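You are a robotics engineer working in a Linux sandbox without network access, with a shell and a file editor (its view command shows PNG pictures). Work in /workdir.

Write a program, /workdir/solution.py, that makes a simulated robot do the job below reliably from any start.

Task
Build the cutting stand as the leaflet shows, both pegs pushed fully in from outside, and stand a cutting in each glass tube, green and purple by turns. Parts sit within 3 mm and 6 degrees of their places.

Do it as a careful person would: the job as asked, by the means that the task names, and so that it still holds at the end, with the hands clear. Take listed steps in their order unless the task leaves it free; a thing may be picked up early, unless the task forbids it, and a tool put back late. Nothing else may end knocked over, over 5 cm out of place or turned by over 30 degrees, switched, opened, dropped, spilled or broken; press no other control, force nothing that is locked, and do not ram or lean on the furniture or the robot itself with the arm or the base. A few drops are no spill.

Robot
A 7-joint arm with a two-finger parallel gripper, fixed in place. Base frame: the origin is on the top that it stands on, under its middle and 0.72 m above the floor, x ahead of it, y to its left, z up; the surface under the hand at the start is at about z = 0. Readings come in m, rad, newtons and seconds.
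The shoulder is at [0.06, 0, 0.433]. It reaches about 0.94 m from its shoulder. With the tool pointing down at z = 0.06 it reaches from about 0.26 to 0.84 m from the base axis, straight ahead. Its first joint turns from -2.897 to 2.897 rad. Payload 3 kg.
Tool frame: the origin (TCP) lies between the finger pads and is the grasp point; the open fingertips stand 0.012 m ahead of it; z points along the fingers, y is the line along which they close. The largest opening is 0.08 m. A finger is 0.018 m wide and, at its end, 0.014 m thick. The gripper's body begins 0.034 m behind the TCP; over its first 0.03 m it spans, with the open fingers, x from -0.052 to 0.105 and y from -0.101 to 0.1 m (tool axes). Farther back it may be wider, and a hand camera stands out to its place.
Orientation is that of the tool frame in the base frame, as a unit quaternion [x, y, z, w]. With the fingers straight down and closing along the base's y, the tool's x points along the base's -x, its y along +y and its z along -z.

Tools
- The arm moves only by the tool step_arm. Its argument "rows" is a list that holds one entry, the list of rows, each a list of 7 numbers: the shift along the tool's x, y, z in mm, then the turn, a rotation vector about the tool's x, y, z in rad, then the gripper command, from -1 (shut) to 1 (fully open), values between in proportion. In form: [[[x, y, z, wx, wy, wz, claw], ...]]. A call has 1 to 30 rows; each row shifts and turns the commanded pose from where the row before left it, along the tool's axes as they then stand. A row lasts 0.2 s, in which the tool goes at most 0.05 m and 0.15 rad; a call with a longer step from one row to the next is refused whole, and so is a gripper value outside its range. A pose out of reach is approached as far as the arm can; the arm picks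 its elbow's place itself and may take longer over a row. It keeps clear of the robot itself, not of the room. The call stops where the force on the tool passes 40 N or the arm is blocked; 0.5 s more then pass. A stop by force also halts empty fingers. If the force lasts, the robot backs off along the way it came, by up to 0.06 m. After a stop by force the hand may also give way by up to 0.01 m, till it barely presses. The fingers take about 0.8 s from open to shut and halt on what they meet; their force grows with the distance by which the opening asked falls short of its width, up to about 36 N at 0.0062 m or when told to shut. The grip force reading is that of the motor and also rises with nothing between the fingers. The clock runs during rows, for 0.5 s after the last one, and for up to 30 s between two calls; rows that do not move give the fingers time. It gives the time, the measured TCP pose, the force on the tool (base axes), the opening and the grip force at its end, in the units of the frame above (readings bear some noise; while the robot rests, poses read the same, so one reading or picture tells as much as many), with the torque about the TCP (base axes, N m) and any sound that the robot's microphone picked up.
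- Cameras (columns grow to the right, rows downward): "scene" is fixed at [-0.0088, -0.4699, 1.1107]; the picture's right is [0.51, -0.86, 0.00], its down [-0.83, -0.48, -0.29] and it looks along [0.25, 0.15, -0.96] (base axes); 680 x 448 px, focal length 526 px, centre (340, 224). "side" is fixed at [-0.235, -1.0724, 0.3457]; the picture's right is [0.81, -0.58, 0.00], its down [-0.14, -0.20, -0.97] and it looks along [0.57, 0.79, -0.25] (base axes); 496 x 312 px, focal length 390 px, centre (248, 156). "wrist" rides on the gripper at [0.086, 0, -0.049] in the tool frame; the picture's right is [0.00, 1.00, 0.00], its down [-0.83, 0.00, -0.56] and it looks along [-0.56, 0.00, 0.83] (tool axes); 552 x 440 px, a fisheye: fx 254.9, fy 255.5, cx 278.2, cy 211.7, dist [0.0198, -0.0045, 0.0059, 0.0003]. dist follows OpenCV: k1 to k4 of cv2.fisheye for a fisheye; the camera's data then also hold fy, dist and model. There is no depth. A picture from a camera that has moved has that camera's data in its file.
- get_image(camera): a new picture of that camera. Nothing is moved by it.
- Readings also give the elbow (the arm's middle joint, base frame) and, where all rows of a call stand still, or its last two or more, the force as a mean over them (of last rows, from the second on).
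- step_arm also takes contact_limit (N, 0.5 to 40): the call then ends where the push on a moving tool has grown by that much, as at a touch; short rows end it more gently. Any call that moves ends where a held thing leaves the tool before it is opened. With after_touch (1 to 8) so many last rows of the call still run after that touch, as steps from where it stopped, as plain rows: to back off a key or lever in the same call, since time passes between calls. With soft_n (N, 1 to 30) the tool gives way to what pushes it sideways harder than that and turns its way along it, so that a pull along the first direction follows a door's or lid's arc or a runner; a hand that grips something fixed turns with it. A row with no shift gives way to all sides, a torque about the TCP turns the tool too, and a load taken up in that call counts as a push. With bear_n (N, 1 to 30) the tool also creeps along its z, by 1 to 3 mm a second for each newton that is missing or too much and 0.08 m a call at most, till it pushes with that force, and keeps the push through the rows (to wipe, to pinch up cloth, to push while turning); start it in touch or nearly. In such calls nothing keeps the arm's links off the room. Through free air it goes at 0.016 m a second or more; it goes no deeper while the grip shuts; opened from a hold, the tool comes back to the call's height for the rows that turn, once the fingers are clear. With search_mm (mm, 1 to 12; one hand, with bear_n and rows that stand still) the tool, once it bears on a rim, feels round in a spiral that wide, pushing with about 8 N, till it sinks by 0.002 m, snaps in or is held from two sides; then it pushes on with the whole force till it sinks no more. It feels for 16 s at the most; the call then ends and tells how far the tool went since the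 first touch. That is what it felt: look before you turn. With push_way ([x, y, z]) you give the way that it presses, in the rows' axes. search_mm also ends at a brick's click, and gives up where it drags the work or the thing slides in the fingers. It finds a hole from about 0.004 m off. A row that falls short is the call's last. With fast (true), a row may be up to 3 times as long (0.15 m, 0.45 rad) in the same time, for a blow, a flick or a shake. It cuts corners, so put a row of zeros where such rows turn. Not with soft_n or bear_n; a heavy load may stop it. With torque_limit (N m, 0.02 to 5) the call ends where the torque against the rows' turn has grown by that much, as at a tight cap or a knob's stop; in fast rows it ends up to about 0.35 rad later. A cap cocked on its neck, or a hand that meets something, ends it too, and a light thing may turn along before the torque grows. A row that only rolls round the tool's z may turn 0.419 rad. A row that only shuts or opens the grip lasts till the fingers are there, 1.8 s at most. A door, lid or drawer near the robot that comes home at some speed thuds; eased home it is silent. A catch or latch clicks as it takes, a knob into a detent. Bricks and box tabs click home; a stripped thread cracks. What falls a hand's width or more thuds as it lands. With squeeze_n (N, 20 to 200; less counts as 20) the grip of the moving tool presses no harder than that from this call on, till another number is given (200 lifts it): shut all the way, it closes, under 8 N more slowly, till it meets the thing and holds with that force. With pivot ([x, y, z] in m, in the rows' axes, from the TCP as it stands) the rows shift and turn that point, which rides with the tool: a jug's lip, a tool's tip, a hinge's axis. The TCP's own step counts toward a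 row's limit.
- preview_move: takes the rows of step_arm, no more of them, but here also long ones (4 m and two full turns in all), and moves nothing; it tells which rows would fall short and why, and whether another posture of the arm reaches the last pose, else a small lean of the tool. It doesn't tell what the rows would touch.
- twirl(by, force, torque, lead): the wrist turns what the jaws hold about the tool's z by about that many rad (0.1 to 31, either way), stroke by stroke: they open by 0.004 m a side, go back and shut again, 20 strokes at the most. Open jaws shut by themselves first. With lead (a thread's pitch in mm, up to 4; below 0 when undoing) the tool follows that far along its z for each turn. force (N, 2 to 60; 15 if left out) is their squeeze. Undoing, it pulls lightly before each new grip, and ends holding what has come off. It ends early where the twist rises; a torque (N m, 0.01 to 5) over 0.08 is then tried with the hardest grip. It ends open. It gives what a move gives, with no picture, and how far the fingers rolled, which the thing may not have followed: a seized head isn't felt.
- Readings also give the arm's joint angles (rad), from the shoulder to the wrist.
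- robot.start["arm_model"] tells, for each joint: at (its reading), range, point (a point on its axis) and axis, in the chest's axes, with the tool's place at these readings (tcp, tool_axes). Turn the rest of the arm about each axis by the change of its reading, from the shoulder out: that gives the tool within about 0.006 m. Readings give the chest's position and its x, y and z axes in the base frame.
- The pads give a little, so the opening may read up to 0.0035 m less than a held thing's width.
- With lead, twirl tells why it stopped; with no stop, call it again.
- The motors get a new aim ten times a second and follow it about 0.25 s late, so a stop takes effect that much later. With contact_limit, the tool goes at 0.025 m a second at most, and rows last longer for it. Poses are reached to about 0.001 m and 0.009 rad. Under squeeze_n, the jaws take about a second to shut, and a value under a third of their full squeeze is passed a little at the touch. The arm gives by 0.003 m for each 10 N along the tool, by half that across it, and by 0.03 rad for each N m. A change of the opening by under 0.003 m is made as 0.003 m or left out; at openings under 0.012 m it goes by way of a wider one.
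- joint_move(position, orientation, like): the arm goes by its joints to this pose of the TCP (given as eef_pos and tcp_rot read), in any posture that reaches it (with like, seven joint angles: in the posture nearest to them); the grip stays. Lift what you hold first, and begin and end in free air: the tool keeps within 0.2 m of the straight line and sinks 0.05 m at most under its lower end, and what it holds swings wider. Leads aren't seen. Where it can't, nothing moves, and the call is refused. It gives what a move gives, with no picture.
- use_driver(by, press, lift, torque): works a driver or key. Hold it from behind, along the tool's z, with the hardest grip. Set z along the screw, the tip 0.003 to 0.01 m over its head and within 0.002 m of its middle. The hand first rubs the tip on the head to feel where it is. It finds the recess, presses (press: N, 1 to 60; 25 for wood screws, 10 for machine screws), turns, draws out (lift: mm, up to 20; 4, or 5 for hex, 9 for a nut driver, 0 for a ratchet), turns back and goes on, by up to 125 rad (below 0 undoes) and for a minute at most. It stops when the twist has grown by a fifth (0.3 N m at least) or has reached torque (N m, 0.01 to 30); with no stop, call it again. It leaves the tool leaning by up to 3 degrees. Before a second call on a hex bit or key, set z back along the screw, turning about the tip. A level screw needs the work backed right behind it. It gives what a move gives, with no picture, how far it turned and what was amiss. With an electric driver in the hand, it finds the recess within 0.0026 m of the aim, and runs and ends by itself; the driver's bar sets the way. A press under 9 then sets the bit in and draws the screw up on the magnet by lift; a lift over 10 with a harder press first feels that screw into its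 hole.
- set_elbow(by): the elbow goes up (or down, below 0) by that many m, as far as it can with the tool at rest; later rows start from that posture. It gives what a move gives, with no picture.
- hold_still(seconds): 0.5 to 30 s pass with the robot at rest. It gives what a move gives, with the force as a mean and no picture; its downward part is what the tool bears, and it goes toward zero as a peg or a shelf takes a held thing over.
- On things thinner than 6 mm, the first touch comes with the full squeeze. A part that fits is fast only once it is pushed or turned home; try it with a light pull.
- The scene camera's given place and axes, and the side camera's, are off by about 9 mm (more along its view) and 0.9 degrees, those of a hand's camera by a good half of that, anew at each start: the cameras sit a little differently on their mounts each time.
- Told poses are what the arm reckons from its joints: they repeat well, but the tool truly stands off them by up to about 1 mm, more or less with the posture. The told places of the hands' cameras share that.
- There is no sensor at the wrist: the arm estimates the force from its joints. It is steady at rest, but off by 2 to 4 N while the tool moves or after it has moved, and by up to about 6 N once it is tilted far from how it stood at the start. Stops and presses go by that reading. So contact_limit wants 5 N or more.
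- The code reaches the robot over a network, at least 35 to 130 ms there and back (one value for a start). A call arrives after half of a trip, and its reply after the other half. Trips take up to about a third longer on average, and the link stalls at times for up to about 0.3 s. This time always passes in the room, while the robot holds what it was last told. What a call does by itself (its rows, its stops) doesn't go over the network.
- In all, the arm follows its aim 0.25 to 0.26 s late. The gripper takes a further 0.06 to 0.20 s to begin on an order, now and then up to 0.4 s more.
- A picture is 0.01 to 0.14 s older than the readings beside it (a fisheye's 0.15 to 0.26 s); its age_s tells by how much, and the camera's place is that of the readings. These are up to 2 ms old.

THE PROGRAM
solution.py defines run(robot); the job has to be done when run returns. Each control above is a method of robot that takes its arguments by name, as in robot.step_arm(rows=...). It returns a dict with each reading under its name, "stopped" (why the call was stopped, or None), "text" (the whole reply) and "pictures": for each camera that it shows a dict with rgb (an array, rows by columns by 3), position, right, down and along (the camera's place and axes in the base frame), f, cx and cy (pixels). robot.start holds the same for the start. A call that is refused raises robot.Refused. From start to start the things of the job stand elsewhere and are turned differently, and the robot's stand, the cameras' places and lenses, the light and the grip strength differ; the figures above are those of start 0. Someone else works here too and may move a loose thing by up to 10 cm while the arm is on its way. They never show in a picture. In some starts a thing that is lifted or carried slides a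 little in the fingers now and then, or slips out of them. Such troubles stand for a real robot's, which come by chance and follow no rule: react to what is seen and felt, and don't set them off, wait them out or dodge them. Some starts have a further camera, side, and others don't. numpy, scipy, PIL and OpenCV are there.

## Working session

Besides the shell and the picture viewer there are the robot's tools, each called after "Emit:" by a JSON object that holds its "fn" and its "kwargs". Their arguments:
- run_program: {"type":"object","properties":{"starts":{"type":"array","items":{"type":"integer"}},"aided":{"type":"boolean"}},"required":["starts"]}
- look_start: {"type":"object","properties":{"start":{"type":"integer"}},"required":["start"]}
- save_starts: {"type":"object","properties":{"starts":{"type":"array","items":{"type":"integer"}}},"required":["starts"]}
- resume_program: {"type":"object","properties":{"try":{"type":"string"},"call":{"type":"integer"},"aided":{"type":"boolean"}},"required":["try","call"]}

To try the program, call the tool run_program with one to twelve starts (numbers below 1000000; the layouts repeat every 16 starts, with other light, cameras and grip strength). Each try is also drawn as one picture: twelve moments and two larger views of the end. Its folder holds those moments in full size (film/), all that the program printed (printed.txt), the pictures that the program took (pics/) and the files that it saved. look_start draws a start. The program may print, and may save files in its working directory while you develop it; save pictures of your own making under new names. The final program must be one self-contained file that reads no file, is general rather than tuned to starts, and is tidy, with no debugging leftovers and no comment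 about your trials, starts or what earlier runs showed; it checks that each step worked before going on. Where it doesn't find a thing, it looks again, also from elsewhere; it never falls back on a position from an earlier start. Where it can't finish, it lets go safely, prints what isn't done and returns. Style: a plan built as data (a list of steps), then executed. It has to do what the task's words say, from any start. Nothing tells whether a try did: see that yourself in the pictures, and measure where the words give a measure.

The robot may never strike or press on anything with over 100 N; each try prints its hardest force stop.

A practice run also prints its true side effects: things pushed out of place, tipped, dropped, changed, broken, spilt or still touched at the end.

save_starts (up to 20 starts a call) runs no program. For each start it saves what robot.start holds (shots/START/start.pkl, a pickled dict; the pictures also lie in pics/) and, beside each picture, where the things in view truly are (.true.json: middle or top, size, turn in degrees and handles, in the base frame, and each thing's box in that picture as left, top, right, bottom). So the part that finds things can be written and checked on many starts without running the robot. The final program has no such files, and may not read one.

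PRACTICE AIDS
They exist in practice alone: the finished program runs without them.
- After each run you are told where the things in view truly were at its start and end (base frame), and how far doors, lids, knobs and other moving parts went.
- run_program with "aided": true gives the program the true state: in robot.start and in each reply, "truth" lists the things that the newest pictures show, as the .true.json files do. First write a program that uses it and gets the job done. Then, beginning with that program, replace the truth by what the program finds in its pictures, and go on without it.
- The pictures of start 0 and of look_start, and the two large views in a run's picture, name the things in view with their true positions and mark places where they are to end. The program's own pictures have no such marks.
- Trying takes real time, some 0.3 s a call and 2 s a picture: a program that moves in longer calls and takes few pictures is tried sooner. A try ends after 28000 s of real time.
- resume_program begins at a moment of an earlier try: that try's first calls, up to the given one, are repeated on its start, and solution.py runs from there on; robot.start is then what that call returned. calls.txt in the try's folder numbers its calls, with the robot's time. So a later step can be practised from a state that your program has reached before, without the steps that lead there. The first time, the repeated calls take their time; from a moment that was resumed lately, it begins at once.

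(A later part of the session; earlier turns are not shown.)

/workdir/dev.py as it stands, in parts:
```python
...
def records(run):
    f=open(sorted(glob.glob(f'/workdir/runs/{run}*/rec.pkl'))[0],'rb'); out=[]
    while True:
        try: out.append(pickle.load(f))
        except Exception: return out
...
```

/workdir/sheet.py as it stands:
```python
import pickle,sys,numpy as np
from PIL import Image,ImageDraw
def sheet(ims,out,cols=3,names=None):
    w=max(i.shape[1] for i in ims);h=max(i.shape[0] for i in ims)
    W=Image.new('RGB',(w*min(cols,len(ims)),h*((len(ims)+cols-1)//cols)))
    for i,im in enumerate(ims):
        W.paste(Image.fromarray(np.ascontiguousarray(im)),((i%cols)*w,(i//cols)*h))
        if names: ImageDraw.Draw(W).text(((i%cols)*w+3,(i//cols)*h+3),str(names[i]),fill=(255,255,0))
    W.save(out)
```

View /workdir/v/ov.png

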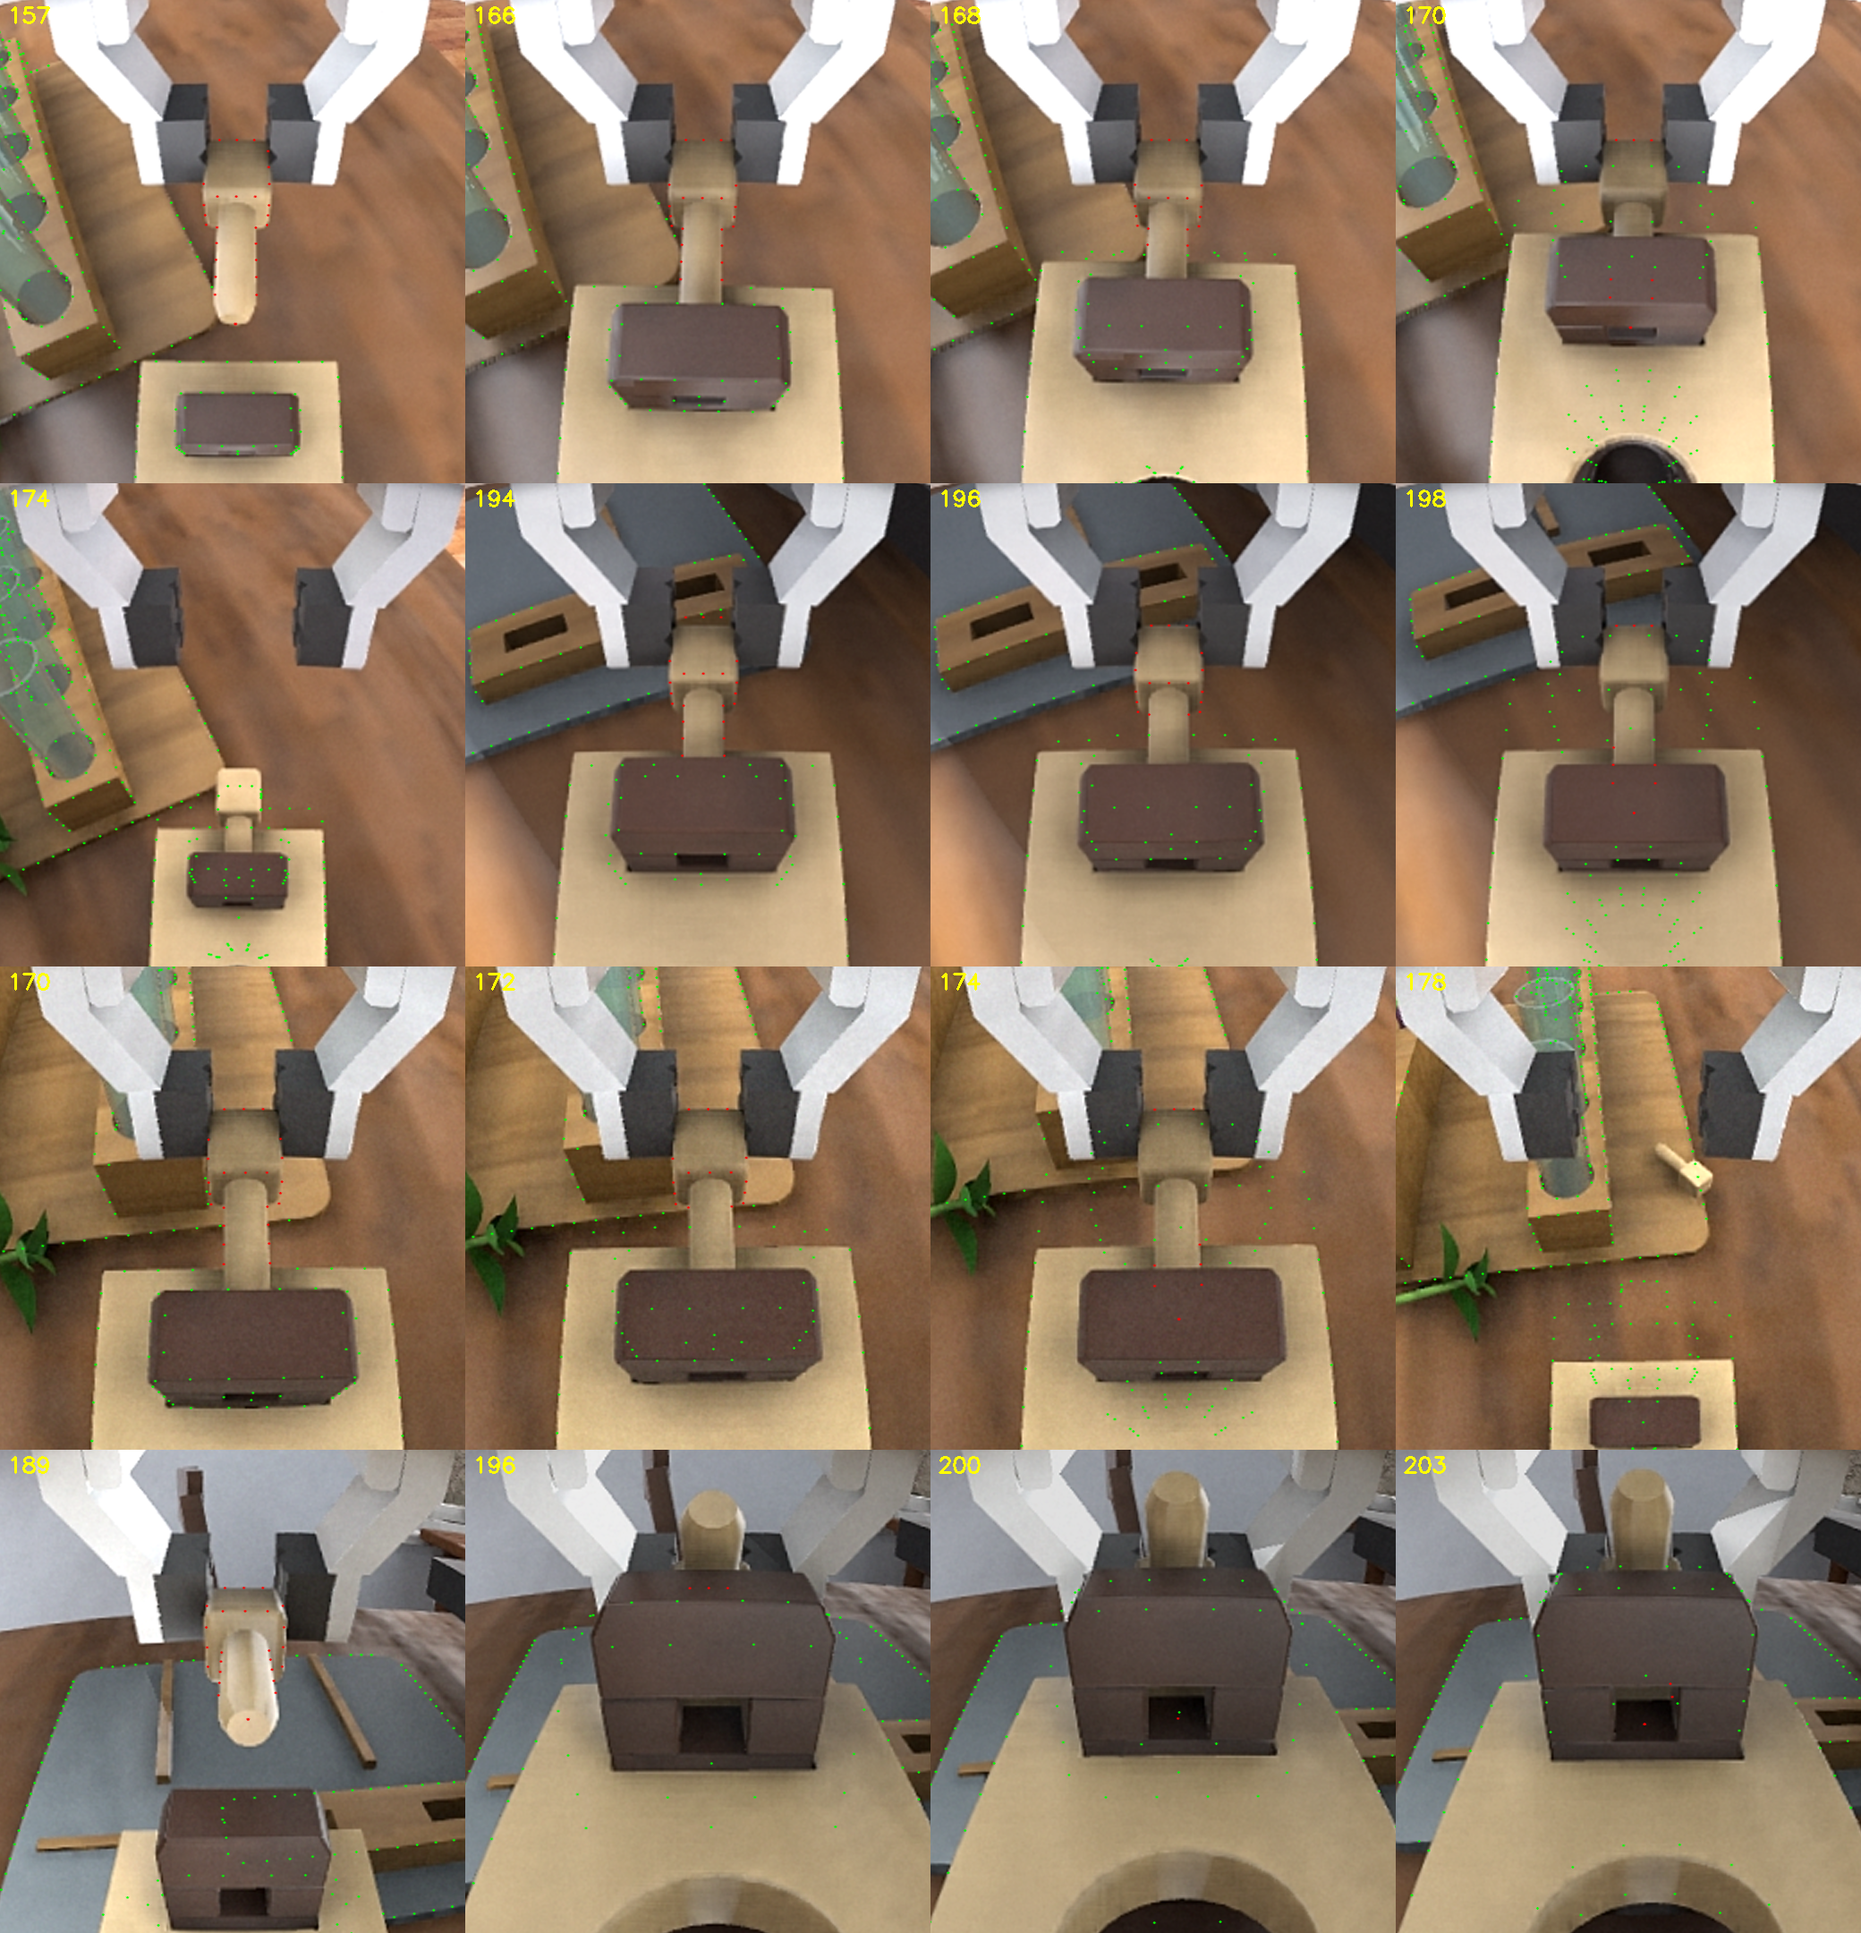

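```bash
cd /workdir && python - <<'E'
from dev import *
L=records('008_start5')
for n in range(72,112):
    name,k,o=L[n]
    if name=='get_image':
        p=o['pictures']['wrist']
        if n<78: print('     pic',{a:b for a,b in p.items() if a!='rgb'},[a for a in o])
    else: print(n,o['time_s'],o['joint angles'],o['eef_pos'],o['tcp_rot'],o['elbow'])
Q=np.array([o['joint angles'] for name,k,o in L[60:184] if name=='step_arm' and not o['stopped']])
for j in range(7):
    u,c=np.unique(Q[:,j],return_counts=True); print(j,dict(zip(u.tolist(),c.tolist())))
E
```

```text
72 119.7 [-1.025, 0.412, 0.002, 2.41, 0.394, 0.813, 0.244] [0.2916, -0.3119, 0.1292] [0.696, 0.669, 0.188, -0.182] [0.1648, -0.172, 0.6901]
     pic {'position': array([ 0.293, -0.262,  0.215]), 'right': array([ 0.999, -0.04 , -0.002]), 'down': array([-0.039, -0.997,  0.068]), 'along': array([-0.004, -0.068, -0.998]), 'f': 254.9, 'cx': 278.2, 'cy': 211.7, 'fy': 255.5, 'dist': array([ 0.02 , -0.004,  0.006,  0.   ]), 'model': 'fisheye', 'age_s': 0.233} ['stopped', 'text', 'taken', 'pictures']
74 121.4 [-1.025, 0.414, 0.0, 2.409, 0.393, 0.813, 0.243] [0.2911, -0.3128, 0.1287] [0.696, 0.669, 0.188, -0.182] [0.1649, -0.173, 0.6891]
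     pic {'position': array([ 0.292, -0.263,  0.215]), 'right': array([ 0.999, -0.04 , -0.002]), 'down': array([-0.039, -0.997,  0.069]), 'along': array([-0.004, -0.068, -0.998]), 'f': 254.9, 'cx': 278.2, 'cy': 211.7, 'fy': 255.5, 'dist': array([ 0.02 , -0.004,  0.006,  0.   ]), 'model': 'fisheye', 'age_s': 0.233} ['stopped', 'text', 'taken', 'pictures']
76 123.1 [-1.025, 0.407, 0.003, 2.416, 0.4, 0.806, 0.237] [0.2918, -0.3122, 0.1297] [0.696, 0.67, 0.189, -0.178] [0.165, -0.1721, 0.6901]
     pic {'position': array([ 0.292, -0.261,  0.216]), 'right': array([ 0.999, -0.04 ,  0.005]), 'down': array([-0.04 , -0.997,  0.073]), 'along': array([ 0.002, -0.073, -0.997]), 'f': 254.9, 'cx': 278.2, 'cy': 211.7, 'fy': 255.5, 'dist': array([ 0.02 , -0.004,  0.006,  0.   ]), 'model': 'fisheye', 'age_s': 0.236} ['stopped', 'text', 'taken', 'pictures']
78 124.8 [-1.023, 0.412, -0.002, 2.41, 0.394, 0.813, 0.243] [0.2907, -0.312, 0.129] [0.696, 0.669, 0.188, -0.182] [0.165, -0.1721, 0.6901]
80 126.0 [-1.021, 0.421, 0.0, 2.409, 0.398, 0.808, 0.239] [0.2908, -0.3124, 0.126] [0.696, 0.669, 0.188, -0.182] [0.167, -0.174, 0.6877]
81 126.7 [-1.021, 0.421, -0.002, 2.409, 0.398, 0.808, 0.239] [0.2909, -0.3124, 0.126] [0.696, 0.669, 0.188, -0.182] [0.167, -0.174, 0.6877]
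83 128.4 [-1.019, 0.414, -0.003, 2.409, 0.396, 0.815, 0.243] [0.2916, -0.3127, 0.1293] [0.696, 0.669, 0.188, -0.182] [0.1661, -0.1721, 0.6888]
85 130.1 [-1.014, 0.408, -0.003, 2.414, 0.398, 0.808, 0.257] [0.2926, -0.312, 0.1299] [0.7, 0.666, 0.185, -0.181] [0.1661, -0.1711, 0.6899]
87 131.8 [-1.023, 0.408, -0.002, 2.417, 0.408, 0.805, 0.236] [0.2906, -0.3127, 0.1293] [0.699, 0.667, 0.19, -0.177] [0.165, -0.1721, 0.69]
89 133.4 [-1.014, 0.408, -0.003, 2.416, 0.398, 0.799, 0.244] [0.2921, -0.3122, 0.1291] [0.696, 0.67, 0.185, -0.178] [0.166, -0.171, 0.6899]
91 134.7 [-1.011, 0.421, -0.007, 2.405, 0.393, 0.805, 0.248] [0.2927, -0.3129, 0.126] [0.696, 0.67, 0.184, -0.182] [0.168, -0.1729, 0.6879]
92 135.5 [-1.011, 0.422, -0.007, 2.405, 0.394, 0.805, 0.248] [0.2927, -0.313, 0.126] [0.696, 0.67, 0.184, -0.182] [0.168, -0.1741, 0.6881]
94 137.2 [-1.012, 0.407, -0.009, 2.419, 0.401, 0.808, 0.253] [0.2904, -0.3109, 0.1299] [0.701, 0.664, 0.186, -0.181] [0.1661, -0.17, 0.691]
96 138.9 [-1.019, 0.412, -0.007, 2.412, 0.405, 0.808, 0.23] [0.2899, -0.3133, 0.1285] [0.697, 0.668, 0.19, -0.179] [0.1651, -0.1721, 0.6901]
98 140.6 [-1.009, 0.412, -0.01, 2.412, 0.396, 0.81, 0.25] [0.291, -0.3122, 0.1287] [0.698, 0.667, 0.185, -0.182] [0.167, -0.171, 0.6901]
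100 141.7 [-1.009, 0.421, -0.012, 2.409, 0.398, 0.805, 0.244] [0.2904, -0.3129, 0.1255] [0.697, 0.668, 0.185, -0.182] [0.1679, -0.1741, 0.6881]
101 142.5 [-1.009, 0.421, -0.012, 2.407, 0.398, 0.806, 0.244] [0.2905, -0.3129, 0.1255] [0.698, 0.667, 0.185, -0.182] [0.1679, -0.1741, 0.6881]
103 144.4 [-1.011, 0.414, -0.01, 2.409, 0.401, 0.817, 0.241] [0.2911, -0.3119, 0.1289] [0.697, 0.667, 0.189, -0.183] [0.167, -0.1721, 0.6891]
105 146.1 [-1.011, 0.414, -0.012, 2.409, 0.403, 0.817, 0.239] [0.2911, -0.3118, 0.1285] [0.697, 0.667, 0.189, -0.183] [0.167, -0.1721, 0.6891]
107 147.8 [-1.012, 0.41, -0.01, 2.416, 0.414, 0.806, 0.234] [0.2911, -0.3119, 0.1289] [0.699, 0.666, 0.19, -0.178] [0.166, -0.1709, 0.6899]
109 149.5 [-1.004, 0.412, -0.014, 2.412, 0.398, 0.81, 0.248] [0.2911, -0.3119, 0.1285] [0.697, 0.668, 0.185, -0.183] [0.1681, -0.1711, 0.689]
111 150.6 [-1.005, 0.422, -0.014, 2.405, 0.403, 0.81, 0.241] [0.2912, -0.3121, 0.1257] [0.696, 0.668, 0.187, -0.184] [0.1689, -0.1741, 0.687]
0 {-1.031: 1, -1.03: 1, -1.028: 1, -1.026: 1, -1.025: 4, -1.023: 2, -1.021: 1, -1.019: 2, -1.014: 2, -1.012: 2, -1.011: 3, -1.009: 3, -1.005: 3, -1.004: 4, -1.002: 1, -1.0: 3, -0.998: 3, -0.997: 1, -0.995: 2, -0.993: 3, -0.991: 2, -0.99: 2, -0.988: 2, -0.986: 2, -0.984: 2, -0.983: 2, -0.979: 1}
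1 {0.407: 2, 0.408: 3, 0.41: 1, 0.412: 8, 0.414: 7, 0.415: 4, 0.417: 9, 0.419: 8, 0.421: 4, 0.422: 4, 0.424: 1, 0.426: 2, 0.428: 2, 0.429: 1}
2 {-0.04: 2, -0.038: 2, -0.037: 1, -0.035: 3, -0.033: 5, -0.031: 1, -0.03: 1, -0.028: 3, -0.026: 4, -0.023: 1, -0.021: 2, -0.019: 3, -0.017: 3, -0.016: 2, -0.014: 1, -0.012: 2, -0.01: 3, -0.009: 1, -0.007: 2, -0.003: 3, -0.002: 3, 0.0: 1, 0.002: 2, 0.003: 2, 0.005: 2, 0.007: 1}
3 {2.396: 1, 2.4: 3, 2.402: 7, 2.403: 6, 2.405: 6, 2.407: 10, 2.409: 8, 2.41: 4, 2.412: 5, 2.414: 1, 2.416: 3, 2.417: 1, 2.419: 1}
4 {0.384: 2, 0.387: 1, 0.389: 2, 0.393: 1, 0.394: 3, 0.396: 2, 0.398: 5, 0.4: 1, 0.401: 4, 0.403: 2, 0.405: 2, 0.407: 3, 0.408: 2, 0.41: 1, 0.412: 5, 0.414: 3, 0.415: 5, 0.417: 4, 0.419: 3, 0.421: 1, 0.422: 1, 0.424: 1, 0.428: 2}
5 {0.799: 1, 0.805: 2, 0.806: 4, 0.808: 4, 0.81: 4, 0.812: 2, 0.813: 7, 0.815: 3, 0.817: 4, 0.819: 7, 0.82: 2, 0.822: 6, 0.824: 5, 0.826: 2, 0.827: 2, 0.829: 1}
6 {0.216: 1, 0.218: 1, 0.223: 1, 0.229: 2, 0.23: 5, 0.232: 1, 0.234: 3, 0.236: 5, 0.237: 9, 0.239: 5, 0.241: 6, 0.243: 4, 0.244: 7, 0.248: 3, 0.25: 1, 0.253: 1, 0.257: 1}
```

```bash
cd /workdir && ls && wc -l src/* && cat build.sh && cat src/00_head.py src/10_shapes.py
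```

```text
ba0.py
ba1.py
build.sh
cal0.npy
cal7.npy
dev.py
devtail.py
dims.py
dims2.py
dims3.py
fit7.pkl
kin.py
lib0.py
ov.py
pics
runs
scenecal.pkl
sheet.py
shots
solution.py
src
start0
t1.py
t10.py
t11.py
t12.py
t13.py
t14.py
t15.py
t16.py
t17.py
t18.py
t2.py
t3.py
t4.py
t5.py
t6.py
t7.py
t8.py
t9.py
util.py
v
   98 src/00_head.py
  281 src/10_shapes.py
  266 src/20_vision.py
  140 src/25_plants.py
  257 src/30_reach.py
   76 src/40_arm.py
  175 src/50_plan.py
  187 src/70_bench.py
  122 src/75_work.py
   37 src/80_job.py
   11 src/90_run.py
 1650 total
#!/bin/bash
cd /workdir
if [ "$1" = final ]; then cat src/*.py | grep -v '# dev$' > solution.py; else cat src/*.py devtail.py > solution.py; fi
[ -n "$2" ] && cat $2 >> solution.py
python -c "import ast;ast.parse(open('solution.py').read())" && wc -l solution.py
"""Builds the cutting stand, fills it with glass tubes and stands a cutting in each tube."""
import collections
import copy
import functools
import itertools

import cv2
import numpy as np
from scipy.optimize import least_squares
from scipy.spatial.transform import Rotation

MM = 1e-3
DEG = np.pi / 180
EX, EY, EZ = np.eye(3)


class Trouble(Exception):
    """A step didn't work out; it may be tried again."""


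# ---------------------------------------------------------------- poses (4 x 4, metres)

def unit(v):
    v = np.asarray(v, float)
    return v / np.maximum(np.linalg.norm(v, axis=-1, keepdims=True), 1e-12)


def pose(position=(0, 0, 0), turn=(0, 0, 0)):
    """The pose with this position and this rotation vector; both may be stacks."""
    position, turn = np.broadcast_arrays(np.asarray(position, float), np.asarray(turn, float))
    T = np.zeros(position.shape[:-1] + (4, 4))
    T[..., :3, :3] = Rotation.from_rotvec(turn.reshape(-1, 3).copy()).as_matrix().reshape(turn.shape + (3,))
    T[..., :3, 3] = position
    T[..., 3, 3] = 1
    return T


def turned(yaw):
    return pose(turn=np.multiply.outer(yaw, EZ))


def spot(x, y, z, yaw=0.0):
    """A pose from mm and degrees."""
    return pose(np.array([x, y, z]) * MM, yaw * DEG * EZ)


def frame(position, z, x):
    """The pose whose z axis is z and whose x axis is as near to x as can be."""
    z = unit(z)
    x = unit(x - z * np.dot(x, z))
    T = np.eye(4)
    T[:3] = np.column_stack([x, np.cross(z, x), z, position])
    return T


def inv(T):
    return np.linalg.inv(T)


def moved(T, shift):
    """The pose T, shifted in the base's axes."""
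    T = T.copy()
    T[..., :3, 3] += shift
    return T


def carry(T, points):
    return np.asarray(points) @ T[:3, :3].T + T[:3, 3]


def twist(T):
    """Shift and rotation vector of a pose, as six numbers."""
    return np.concatenate([T[:3, 3], Rotation.from_matrix(T[:3, :3]).as_rotvec()])


def gap(A, B):
    """Distance and angle between two poses."""
    d = twist(inv(A) @ B)
    return np.linalg.norm(d[:3]), np.linalg.norm(d[3:])


def blend(A, B, share):
    d = twist(inv(A) @ B)
    return A @ pose(np.multiply.outer(share, d[:3]), np.multiply.outer(share, d[3:]))


def heading(angle):
    return np.array([np.cos(angle), np.sin(angle), 0.0])


def yaw_of(T):
    return np.arctan2(T[1, 0], T[0, 0])


def steps(reach, step):
    """Offsets from -reach to reach, the small ones first."""
    count = int(round(reach / step))
    return np.array(sorted(np.arange(-count, count + 1) * step, key=abs))


# ---------------------------------------------------------------- shapes of the things

class Shape:
    """Solid blocks, and the edges that show in a picture. Sizes are given in mm."""

    SAMPLES = np.linspace(-0.4, 0.4, 5)

    def __init__(self, piece=7.0, opaque=True):
        self.piece, self.opaque = piece, opaque
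        self.points = np.zeros((0, 5, 3))
        self.outward = np.zeros((0, 3))
        self.blocks, self.bores, self.rods = [], [], []

    def _add(self, points, outward):
        self.points = np.concatenate([self.points, points * MM])
        self.outward = np.concatenate([self.outward, np.broadcast_to(unit(outward), (len(points), 3))])

    def _shares(self, length, least=1):
        count = max(least, int(round(length / self.piece)))
        return (np.arange(count)[:, None] + 0.5 + self.SAMPLES) / count

    def line(self, a, b, outward):
        a, b = np.array(a, float), np.array(b, float)
        trim = unit(b - a) * min(1.0, 0.1 * np.linalg.norm(b - a))
        a, b = a + trim, b - trim
        self._add(a + self._shares(np.linalg.norm(b - a))[..., None] * (b - a), outward)
        return self

    def ring(self, centre, radius, radial, axial):
        """A circle round z; its edge faces outward by these shares of the radius and of z."""
        angle = 2 * np.pi * self._shares(2 * np.pi * radius, 8)
        spoke = np.stack([np.cos(angle), np.sin(angle), 0 * angle], -1)
        self._add(np.array(centre) + radius * spoke, radial * spoke[:, 2] + axial * EZ)
        return self

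    def oblong(self, centre, half, axis, radial, axial):
        """A rectangle square to an axis."""
        axes = np.eye(3)
        for i, j in itertools.permutations([k for k in range(3) if k != axis]):
            for side in (-1, 1):
                middle = np.array(centre) + side * half[i] * axes[i]
                self.line(middle - half[j] * axes[j], middle + half[j] * axes[j],
                          radial * side * axes[i] + axial * axes[axis])
        return self

    def solid(self, low, high):
        low, high = np.array(low) * MM, np.array(high) * MM
        self.blocks.append(np.concatenate([(low + high) / 2, (high - low) / 2]))
        return self

    def box(self, low, high, foot=True):
        """A block with its edges; foot tells whether the lower ones are among them."""
        low, high = np.array(low, float), np.array(high, float)
        centre, half = (low + high) / 2, (high - low) / 2
        for side in (1, -1) if foot else (1,):
            self.oblong(centre + side * half[2] * EZ, half, 2, 1, side)
        for sx, sy in itertools.product((-1, 1), repeat=2):
            corner = centre + half * [sx, sy, 0]
            self.line(corner - half[2] * EZ, corner + half[2] * EZ, [sx, sy, 0])
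        return self.solid(low, high)

    def bore(self, centre, half, axis, is_round, sides=(-1, 1)):
        """A hole in the last block."""
        centre = np.array(centre, float)
        for side in sides:
            mouth = centre + side * half[axis] * np.eye(3)[axis]
            if is_round:
                self.ring(mouth, half[0], -1, side)
            else:
                self.oblong(mouth, half, axis, -1, side)
        self.bores.append((len(self.blocks) - 1, centre * MM, np.array(half) * MM, is_round))
        return self

    def rod(self, a, b, radius):
        """A cylinder, of which the two outlines show."""
        a, b = np.array(a, float), np.array(b, float)
        spine = a + self._shares(np.linalg.norm(b - a))[..., None] * (b - a)
        self.rods.append((spine * MM, unit(b - a), radius * MM))
        return self

    def radius(self):
        return max(np.linalg.norm(np.abs(block[:3]) + block[3:]) for block in self.blocks)

    def edges(self, eye):
        """Pieces of edge, five points each, and their outward directions, for an eye at this place."""
        points, outward = [self.points], [self.outward]
        for spine, axis, radius in self.rods:
            away = eye - spine[0, 0]
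            away = away - axis * (away @ axis)
            share = min(radius / np.linalg.norm(away), 0.99)
            for side in (-1, 1):
                normal = share * unit(away) + side * np.sqrt(1 - share ** 2) * np.cross(axis, unit(away))
                points.append(spine + radius * normal)
                outward.append(np.tile(normal, (len(spine), 1)))
        return np.concatenate(points), np.concatenate(outward)

    def hides(self, eye, points):
        """Which points lie behind the blocks for an eye at this place."""
        hidden = np.zeros(len(points), bool)
        ray = points - eye
        ray[np.abs(ray) < 1e-9] = 1e-9
        for index, block in enumerate(self.blocks):
            a, b = (block[:3] - block[3:] - eye) / ray, (block[:3] + block[3:] - eye) / ray
            near, far = np.minimum(a, b).max(1).clip(0), np.maximum(a, b).min(1).clip(None, 1)
            hit = near < far
            if not hit.any():
                continue
            passage = eye + np.stack([near, far])[..., None] * ray
            for owner, centre, half, is_round in self.bores:
                if owner == index:
                    off = np.abs(passage - centre) / (half + 1e-5)
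                    inside = off.max(-1) < 1
                    if is_round:
                        inside &= np.hypot(off[..., 0], off[..., 1]) < 1
                    hit &= ~inside.all(0)
            hidden |= hit
        return hidden


HOLES = np.arange(-2, 3) * 40.0     # mm along the stand
RACK_HOLES = np.arange(-2, 3) * 50.0
END_AT = 118.0
BASE_TOP, CUP_DEPTH = 22.0, 3.0
TENON, LOW_SEAT, TOP_SEAT, END_TOP, PEG_HEIGHT = 18.0, 24.0, 66.0, 101.0, 84.3
RAIL_THICK = 10.0
TUBE_LENGTH, TUBE_RADIUS = 115.0, 12.4
STEM_LENGTH, STEM_RADIUS, LEAF_AT = 157.0, 2.5, 130.0
SHEET = 8.0                         # the tray and the board are this thick


def base_shape():
    """Origin in the middle of the top, x along it."""
    s = Shape().box([-138, -42, -BASE_TOP], [138, 42, 0], foot=False)
    for x in (-END_AT, END_AT):
        s.bore([x, 0, -10], [6.3, 15.5, 10], 2, False, sides=(1,))
    for x in HOLES:
        s.bore([x, 0, -CUP_DEPTH / 2], [13.5, 13.5, CUP_DEPTH / 2], 2, True, sides=(1,))
    return s


def rail_shape(slot):
    """Origin in the middle of the rail, x along it."""
    half = RAIL_THICK / 2
    s = Shape().box([-138, -28, -half], [138, 28, half])
    for x in (-END_AT, END_AT):
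        s.bore([x, 0, 0], [6.3, slot / 2, half], 2, False)
    for x in HOLES:
        s.bore([x, 0, 0], [13, 13, half], 2, True)
    return s


def end_shape():
    """Origin between the shoulders that rest on the base, x through the thickness, z up."""
    s, half = Shape(5.0), 5.9
    profile = [(0, -TENON), (15, -TENON), (15, 0), (26, 0), (26, LOW_SEAT), (20, LOW_SEAT), (20, TOP_SEAT),
               (14, TOP_SEAT), (14, END_TOP - 2.5), (11.6, END_TOP), (0, END_TOP)]
    for side in (-1, 1):
        corners = np.array([(0, side * y, z) for y, z in profile])
        normals = side * np.cross(unit(np.diff(corners, axis=0)), EX)
        for a, b, normal in zip(corners, corners[1:], normals):
            for face in (-1, 1):
                s.line(a + half * face * EX, b + half * face * EX, normal + face * EX)
        for corner, before, after in zip(corners[1:], normals, normals[1:]):
            s.line(corner - half * EX, corner + half * EX, before + after)
    for width, low, high in ((15, -TENON, 0), (26, 0, LOW_SEAT), (20, LOW_SEAT, TOP_SEAT),
                             (11.6, END_TOP - 2.5, END_TOP), (14, TOP_SEAT, END_TOP - 2.5)):
        s.solid([-half, -width, low], [half, width, high])
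    return s.bore([0, 0, PEG_HEIGHT], [half, 4.5, 4.4], 0, False)


def peg_shape():
    """Origin where the shaft leaves the head, x along the shaft."""
    s = Shape(4.0).box([-15.7, -6.6, -6.6], [-0.3, 6.6, 6.6]).rod([1, 0, 0], [20, 0, 0], 4)
    s.line([24, -2, 0], [24, 2, 0], EX).line([24, 0, -2], [24, 0, 2], EX)
    return s.solid([0, -2.8, -2.8], [23.5, 2.8, 2.8])


def tube_shape():
    """Origin in the middle of the bottom, z up."""
    s = Shape(opaque=False).rod([0, 0, 3], [0, 0, TUBE_LENGTH - 3], TUBE_RADIUS)
    s.ring([0, 0, TUBE_LENGTH], TUBE_RADIUS + 0.2, 1, 1).ring([0, 0, 0], TUBE_RADIUS, 1, -1)
    return s.solid([-TUBE_RADIUS, -TUBE_RADIUS, 0], [TUBE_RADIUS, TUBE_RADIUS, TUBE_LENGTH])


def cutting_shape():
    """Origin at the cut end, z along the stem, y along the wide pair of leaves."""
    s = Shape(opaque=False).solid([-STEM_RADIUS, -STEM_RADIUS, 0], [STEM_RADIUS, STEM_RADIUS, LEAF_AT])
    s.solid([-10, -22, LEAF_AT], [10, 22, LEAF_AT + 12]).solid([-4, -34, LEAF_AT + 5], [4, 34, LEAF_AT + 12])
    return s.solid([-16, -10, LEAF_AT + 13], [16, 10, STEM_LENGTH])


def sheet_shape(half, low, high):
    """A flat sheet with rounded corners."""
    s = Shape(10.0).solid([-half, low, 0], [half, high, SHEET])
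    for y, side in ((low, -1), (high, 1)):
        s.line([15 - half, y, SHEET], [half - 15, y, SHEET], [0, side, 1])
        s.line([side * half, low + 15, SHEET], [side * half, high - 15, SHEET], [side, 0, 1])
    return s


def board_shape():
    """Origin on the table under the middle of the tubes' rack, x along it, y towards the cuttings' rack."""
    s = sheet_shape(130, -75, 205).box([-122, 100, SHEET], [122, 130, 58]).box([-122, -20, SHEET], [122, 20, 48])
    for x in RACK_HOLES:
        s.bore([x, 0, 28], [13.4, 13.4, 20], 2, True, sides=(1,))
    return s


def tray_shape():
    """Origin on the table under the lower rail's place, x along the rails, y away from the ends' holder."""
    s = sheet_shape(140, -134.5, 125.5).box([-30, -110, SHEET], [120, -70.5, 26])
    for x in (-62, 62):
        s.solid([x - 4, -35, SHEET], [x + 4, 122, 14.5])
    return s.solid([-127, -81, SHEET], [-55, -73, 10.5])


LEAFLET_LEAN = pose([0, 0, 0.003], -30 * DEG * EX)


def leaflet_shape():
    """Origin in the middle of the lower edge, z up the page, y behind it, where its prop and foot are."""
    s = Shape(14.0).solid([-210, 0, 0], [210, 170, 297]).oblong([0, 0, 148.5], [210, 0, 148.5], 1, 1, -1)
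    s.oblong([101.5, 0, 46], [91, 0, 28], 1, 0, -1)
    for height in (96, 183, 269):
        s.line([-200, 0, height], [200, 0, height], -EY)
    return s


def counter_shape():
    """The kitchen counter with what stands on it, in the board's axes."""
    return Shape(opaque=False).solid([-400, 470, 0], [900, 1200, 195]).solid([-400, 620, 0], [900, 1200, 450])


def mounting_shape():
    """The robot's plate with the pedestal and the pole, and the arm's foot, in the base frame."""
    s = Shape().solid([-198, -131, 68], [147, 217, 100]).solid([-110, -110, 0], [110, 110, 68])
    s.solid([-195, 138, 100], [-131, 202, 1200])
    return s.solid([-102, -96, 100], [90, 96, 190]).solid([-30, -62, 100], [130, 62, 250])


def table_shape():
    return Shape(opaque=False).solid([-2000, -2000, -200], [2000, 2000, 0])


@functools.lru_cache(None)
def hand_shape(opening, camera=True):
    """The fingers, the body with its box, the flange and the camera, in the tool's axes."""
    s, y = Shape(), opening / MM / 2
    for inner, outer, low, high in ((0, 14, -6, 12), (7, 22, -18, -4), (12, 27, -36, -16)):
        s.solid([-9.5, y + inner, low], [9.5, y + outer, high]).solid([-9.5, -y - outer, low], [9.5, -y - inner, high])
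    s.solid([-23, -103, -60], [23, 103, -34]).solid([-32, -105, -125], [32, 105, -60])
    s.solid([-53, -18, -84], [-23, 18, -37]).solid([-75, -75, -152], [45, 45, -108])
    return s.solid([68, -17, -88], [110, 17, -38]).solid([28, -7, -102], [80, 7, -68]) if camera else s


class Body:
    """A thing with its pose T: in the base frame, or in the axes of the body that it rides on."""

    def __init__(self, name, shape, T=None, parent=None, kind=None, colour=None):
        self.name, self.shape, self.kind, self.colour = name, shape, kind or name, colour
        self.T, self.parent = np.eye(4) if T is None else T, parent

    def chain(self):
        """The body itself and all that carry it."""
        return [self] + (self.parent.chain() if self.parent else [])

    def at(self, tool=None):
        """The pose in the base frame; tool, if given, stands for the pose of the hand."""
        if self.name == "hand" and tool is not None:
            return tool
        return self.parent.at(tool) @ self.T if self.parent else self.T

    def ride(self, parent):
        """Stays where it is, but goes with this body from now on."""
        T = self.at()
        self.parent, self.T = parent, inv(parent.at()) @ T if parent else T

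    def put(self, T):
        self.T = inv(self.parent.at()) @ T if self.parent else T
```

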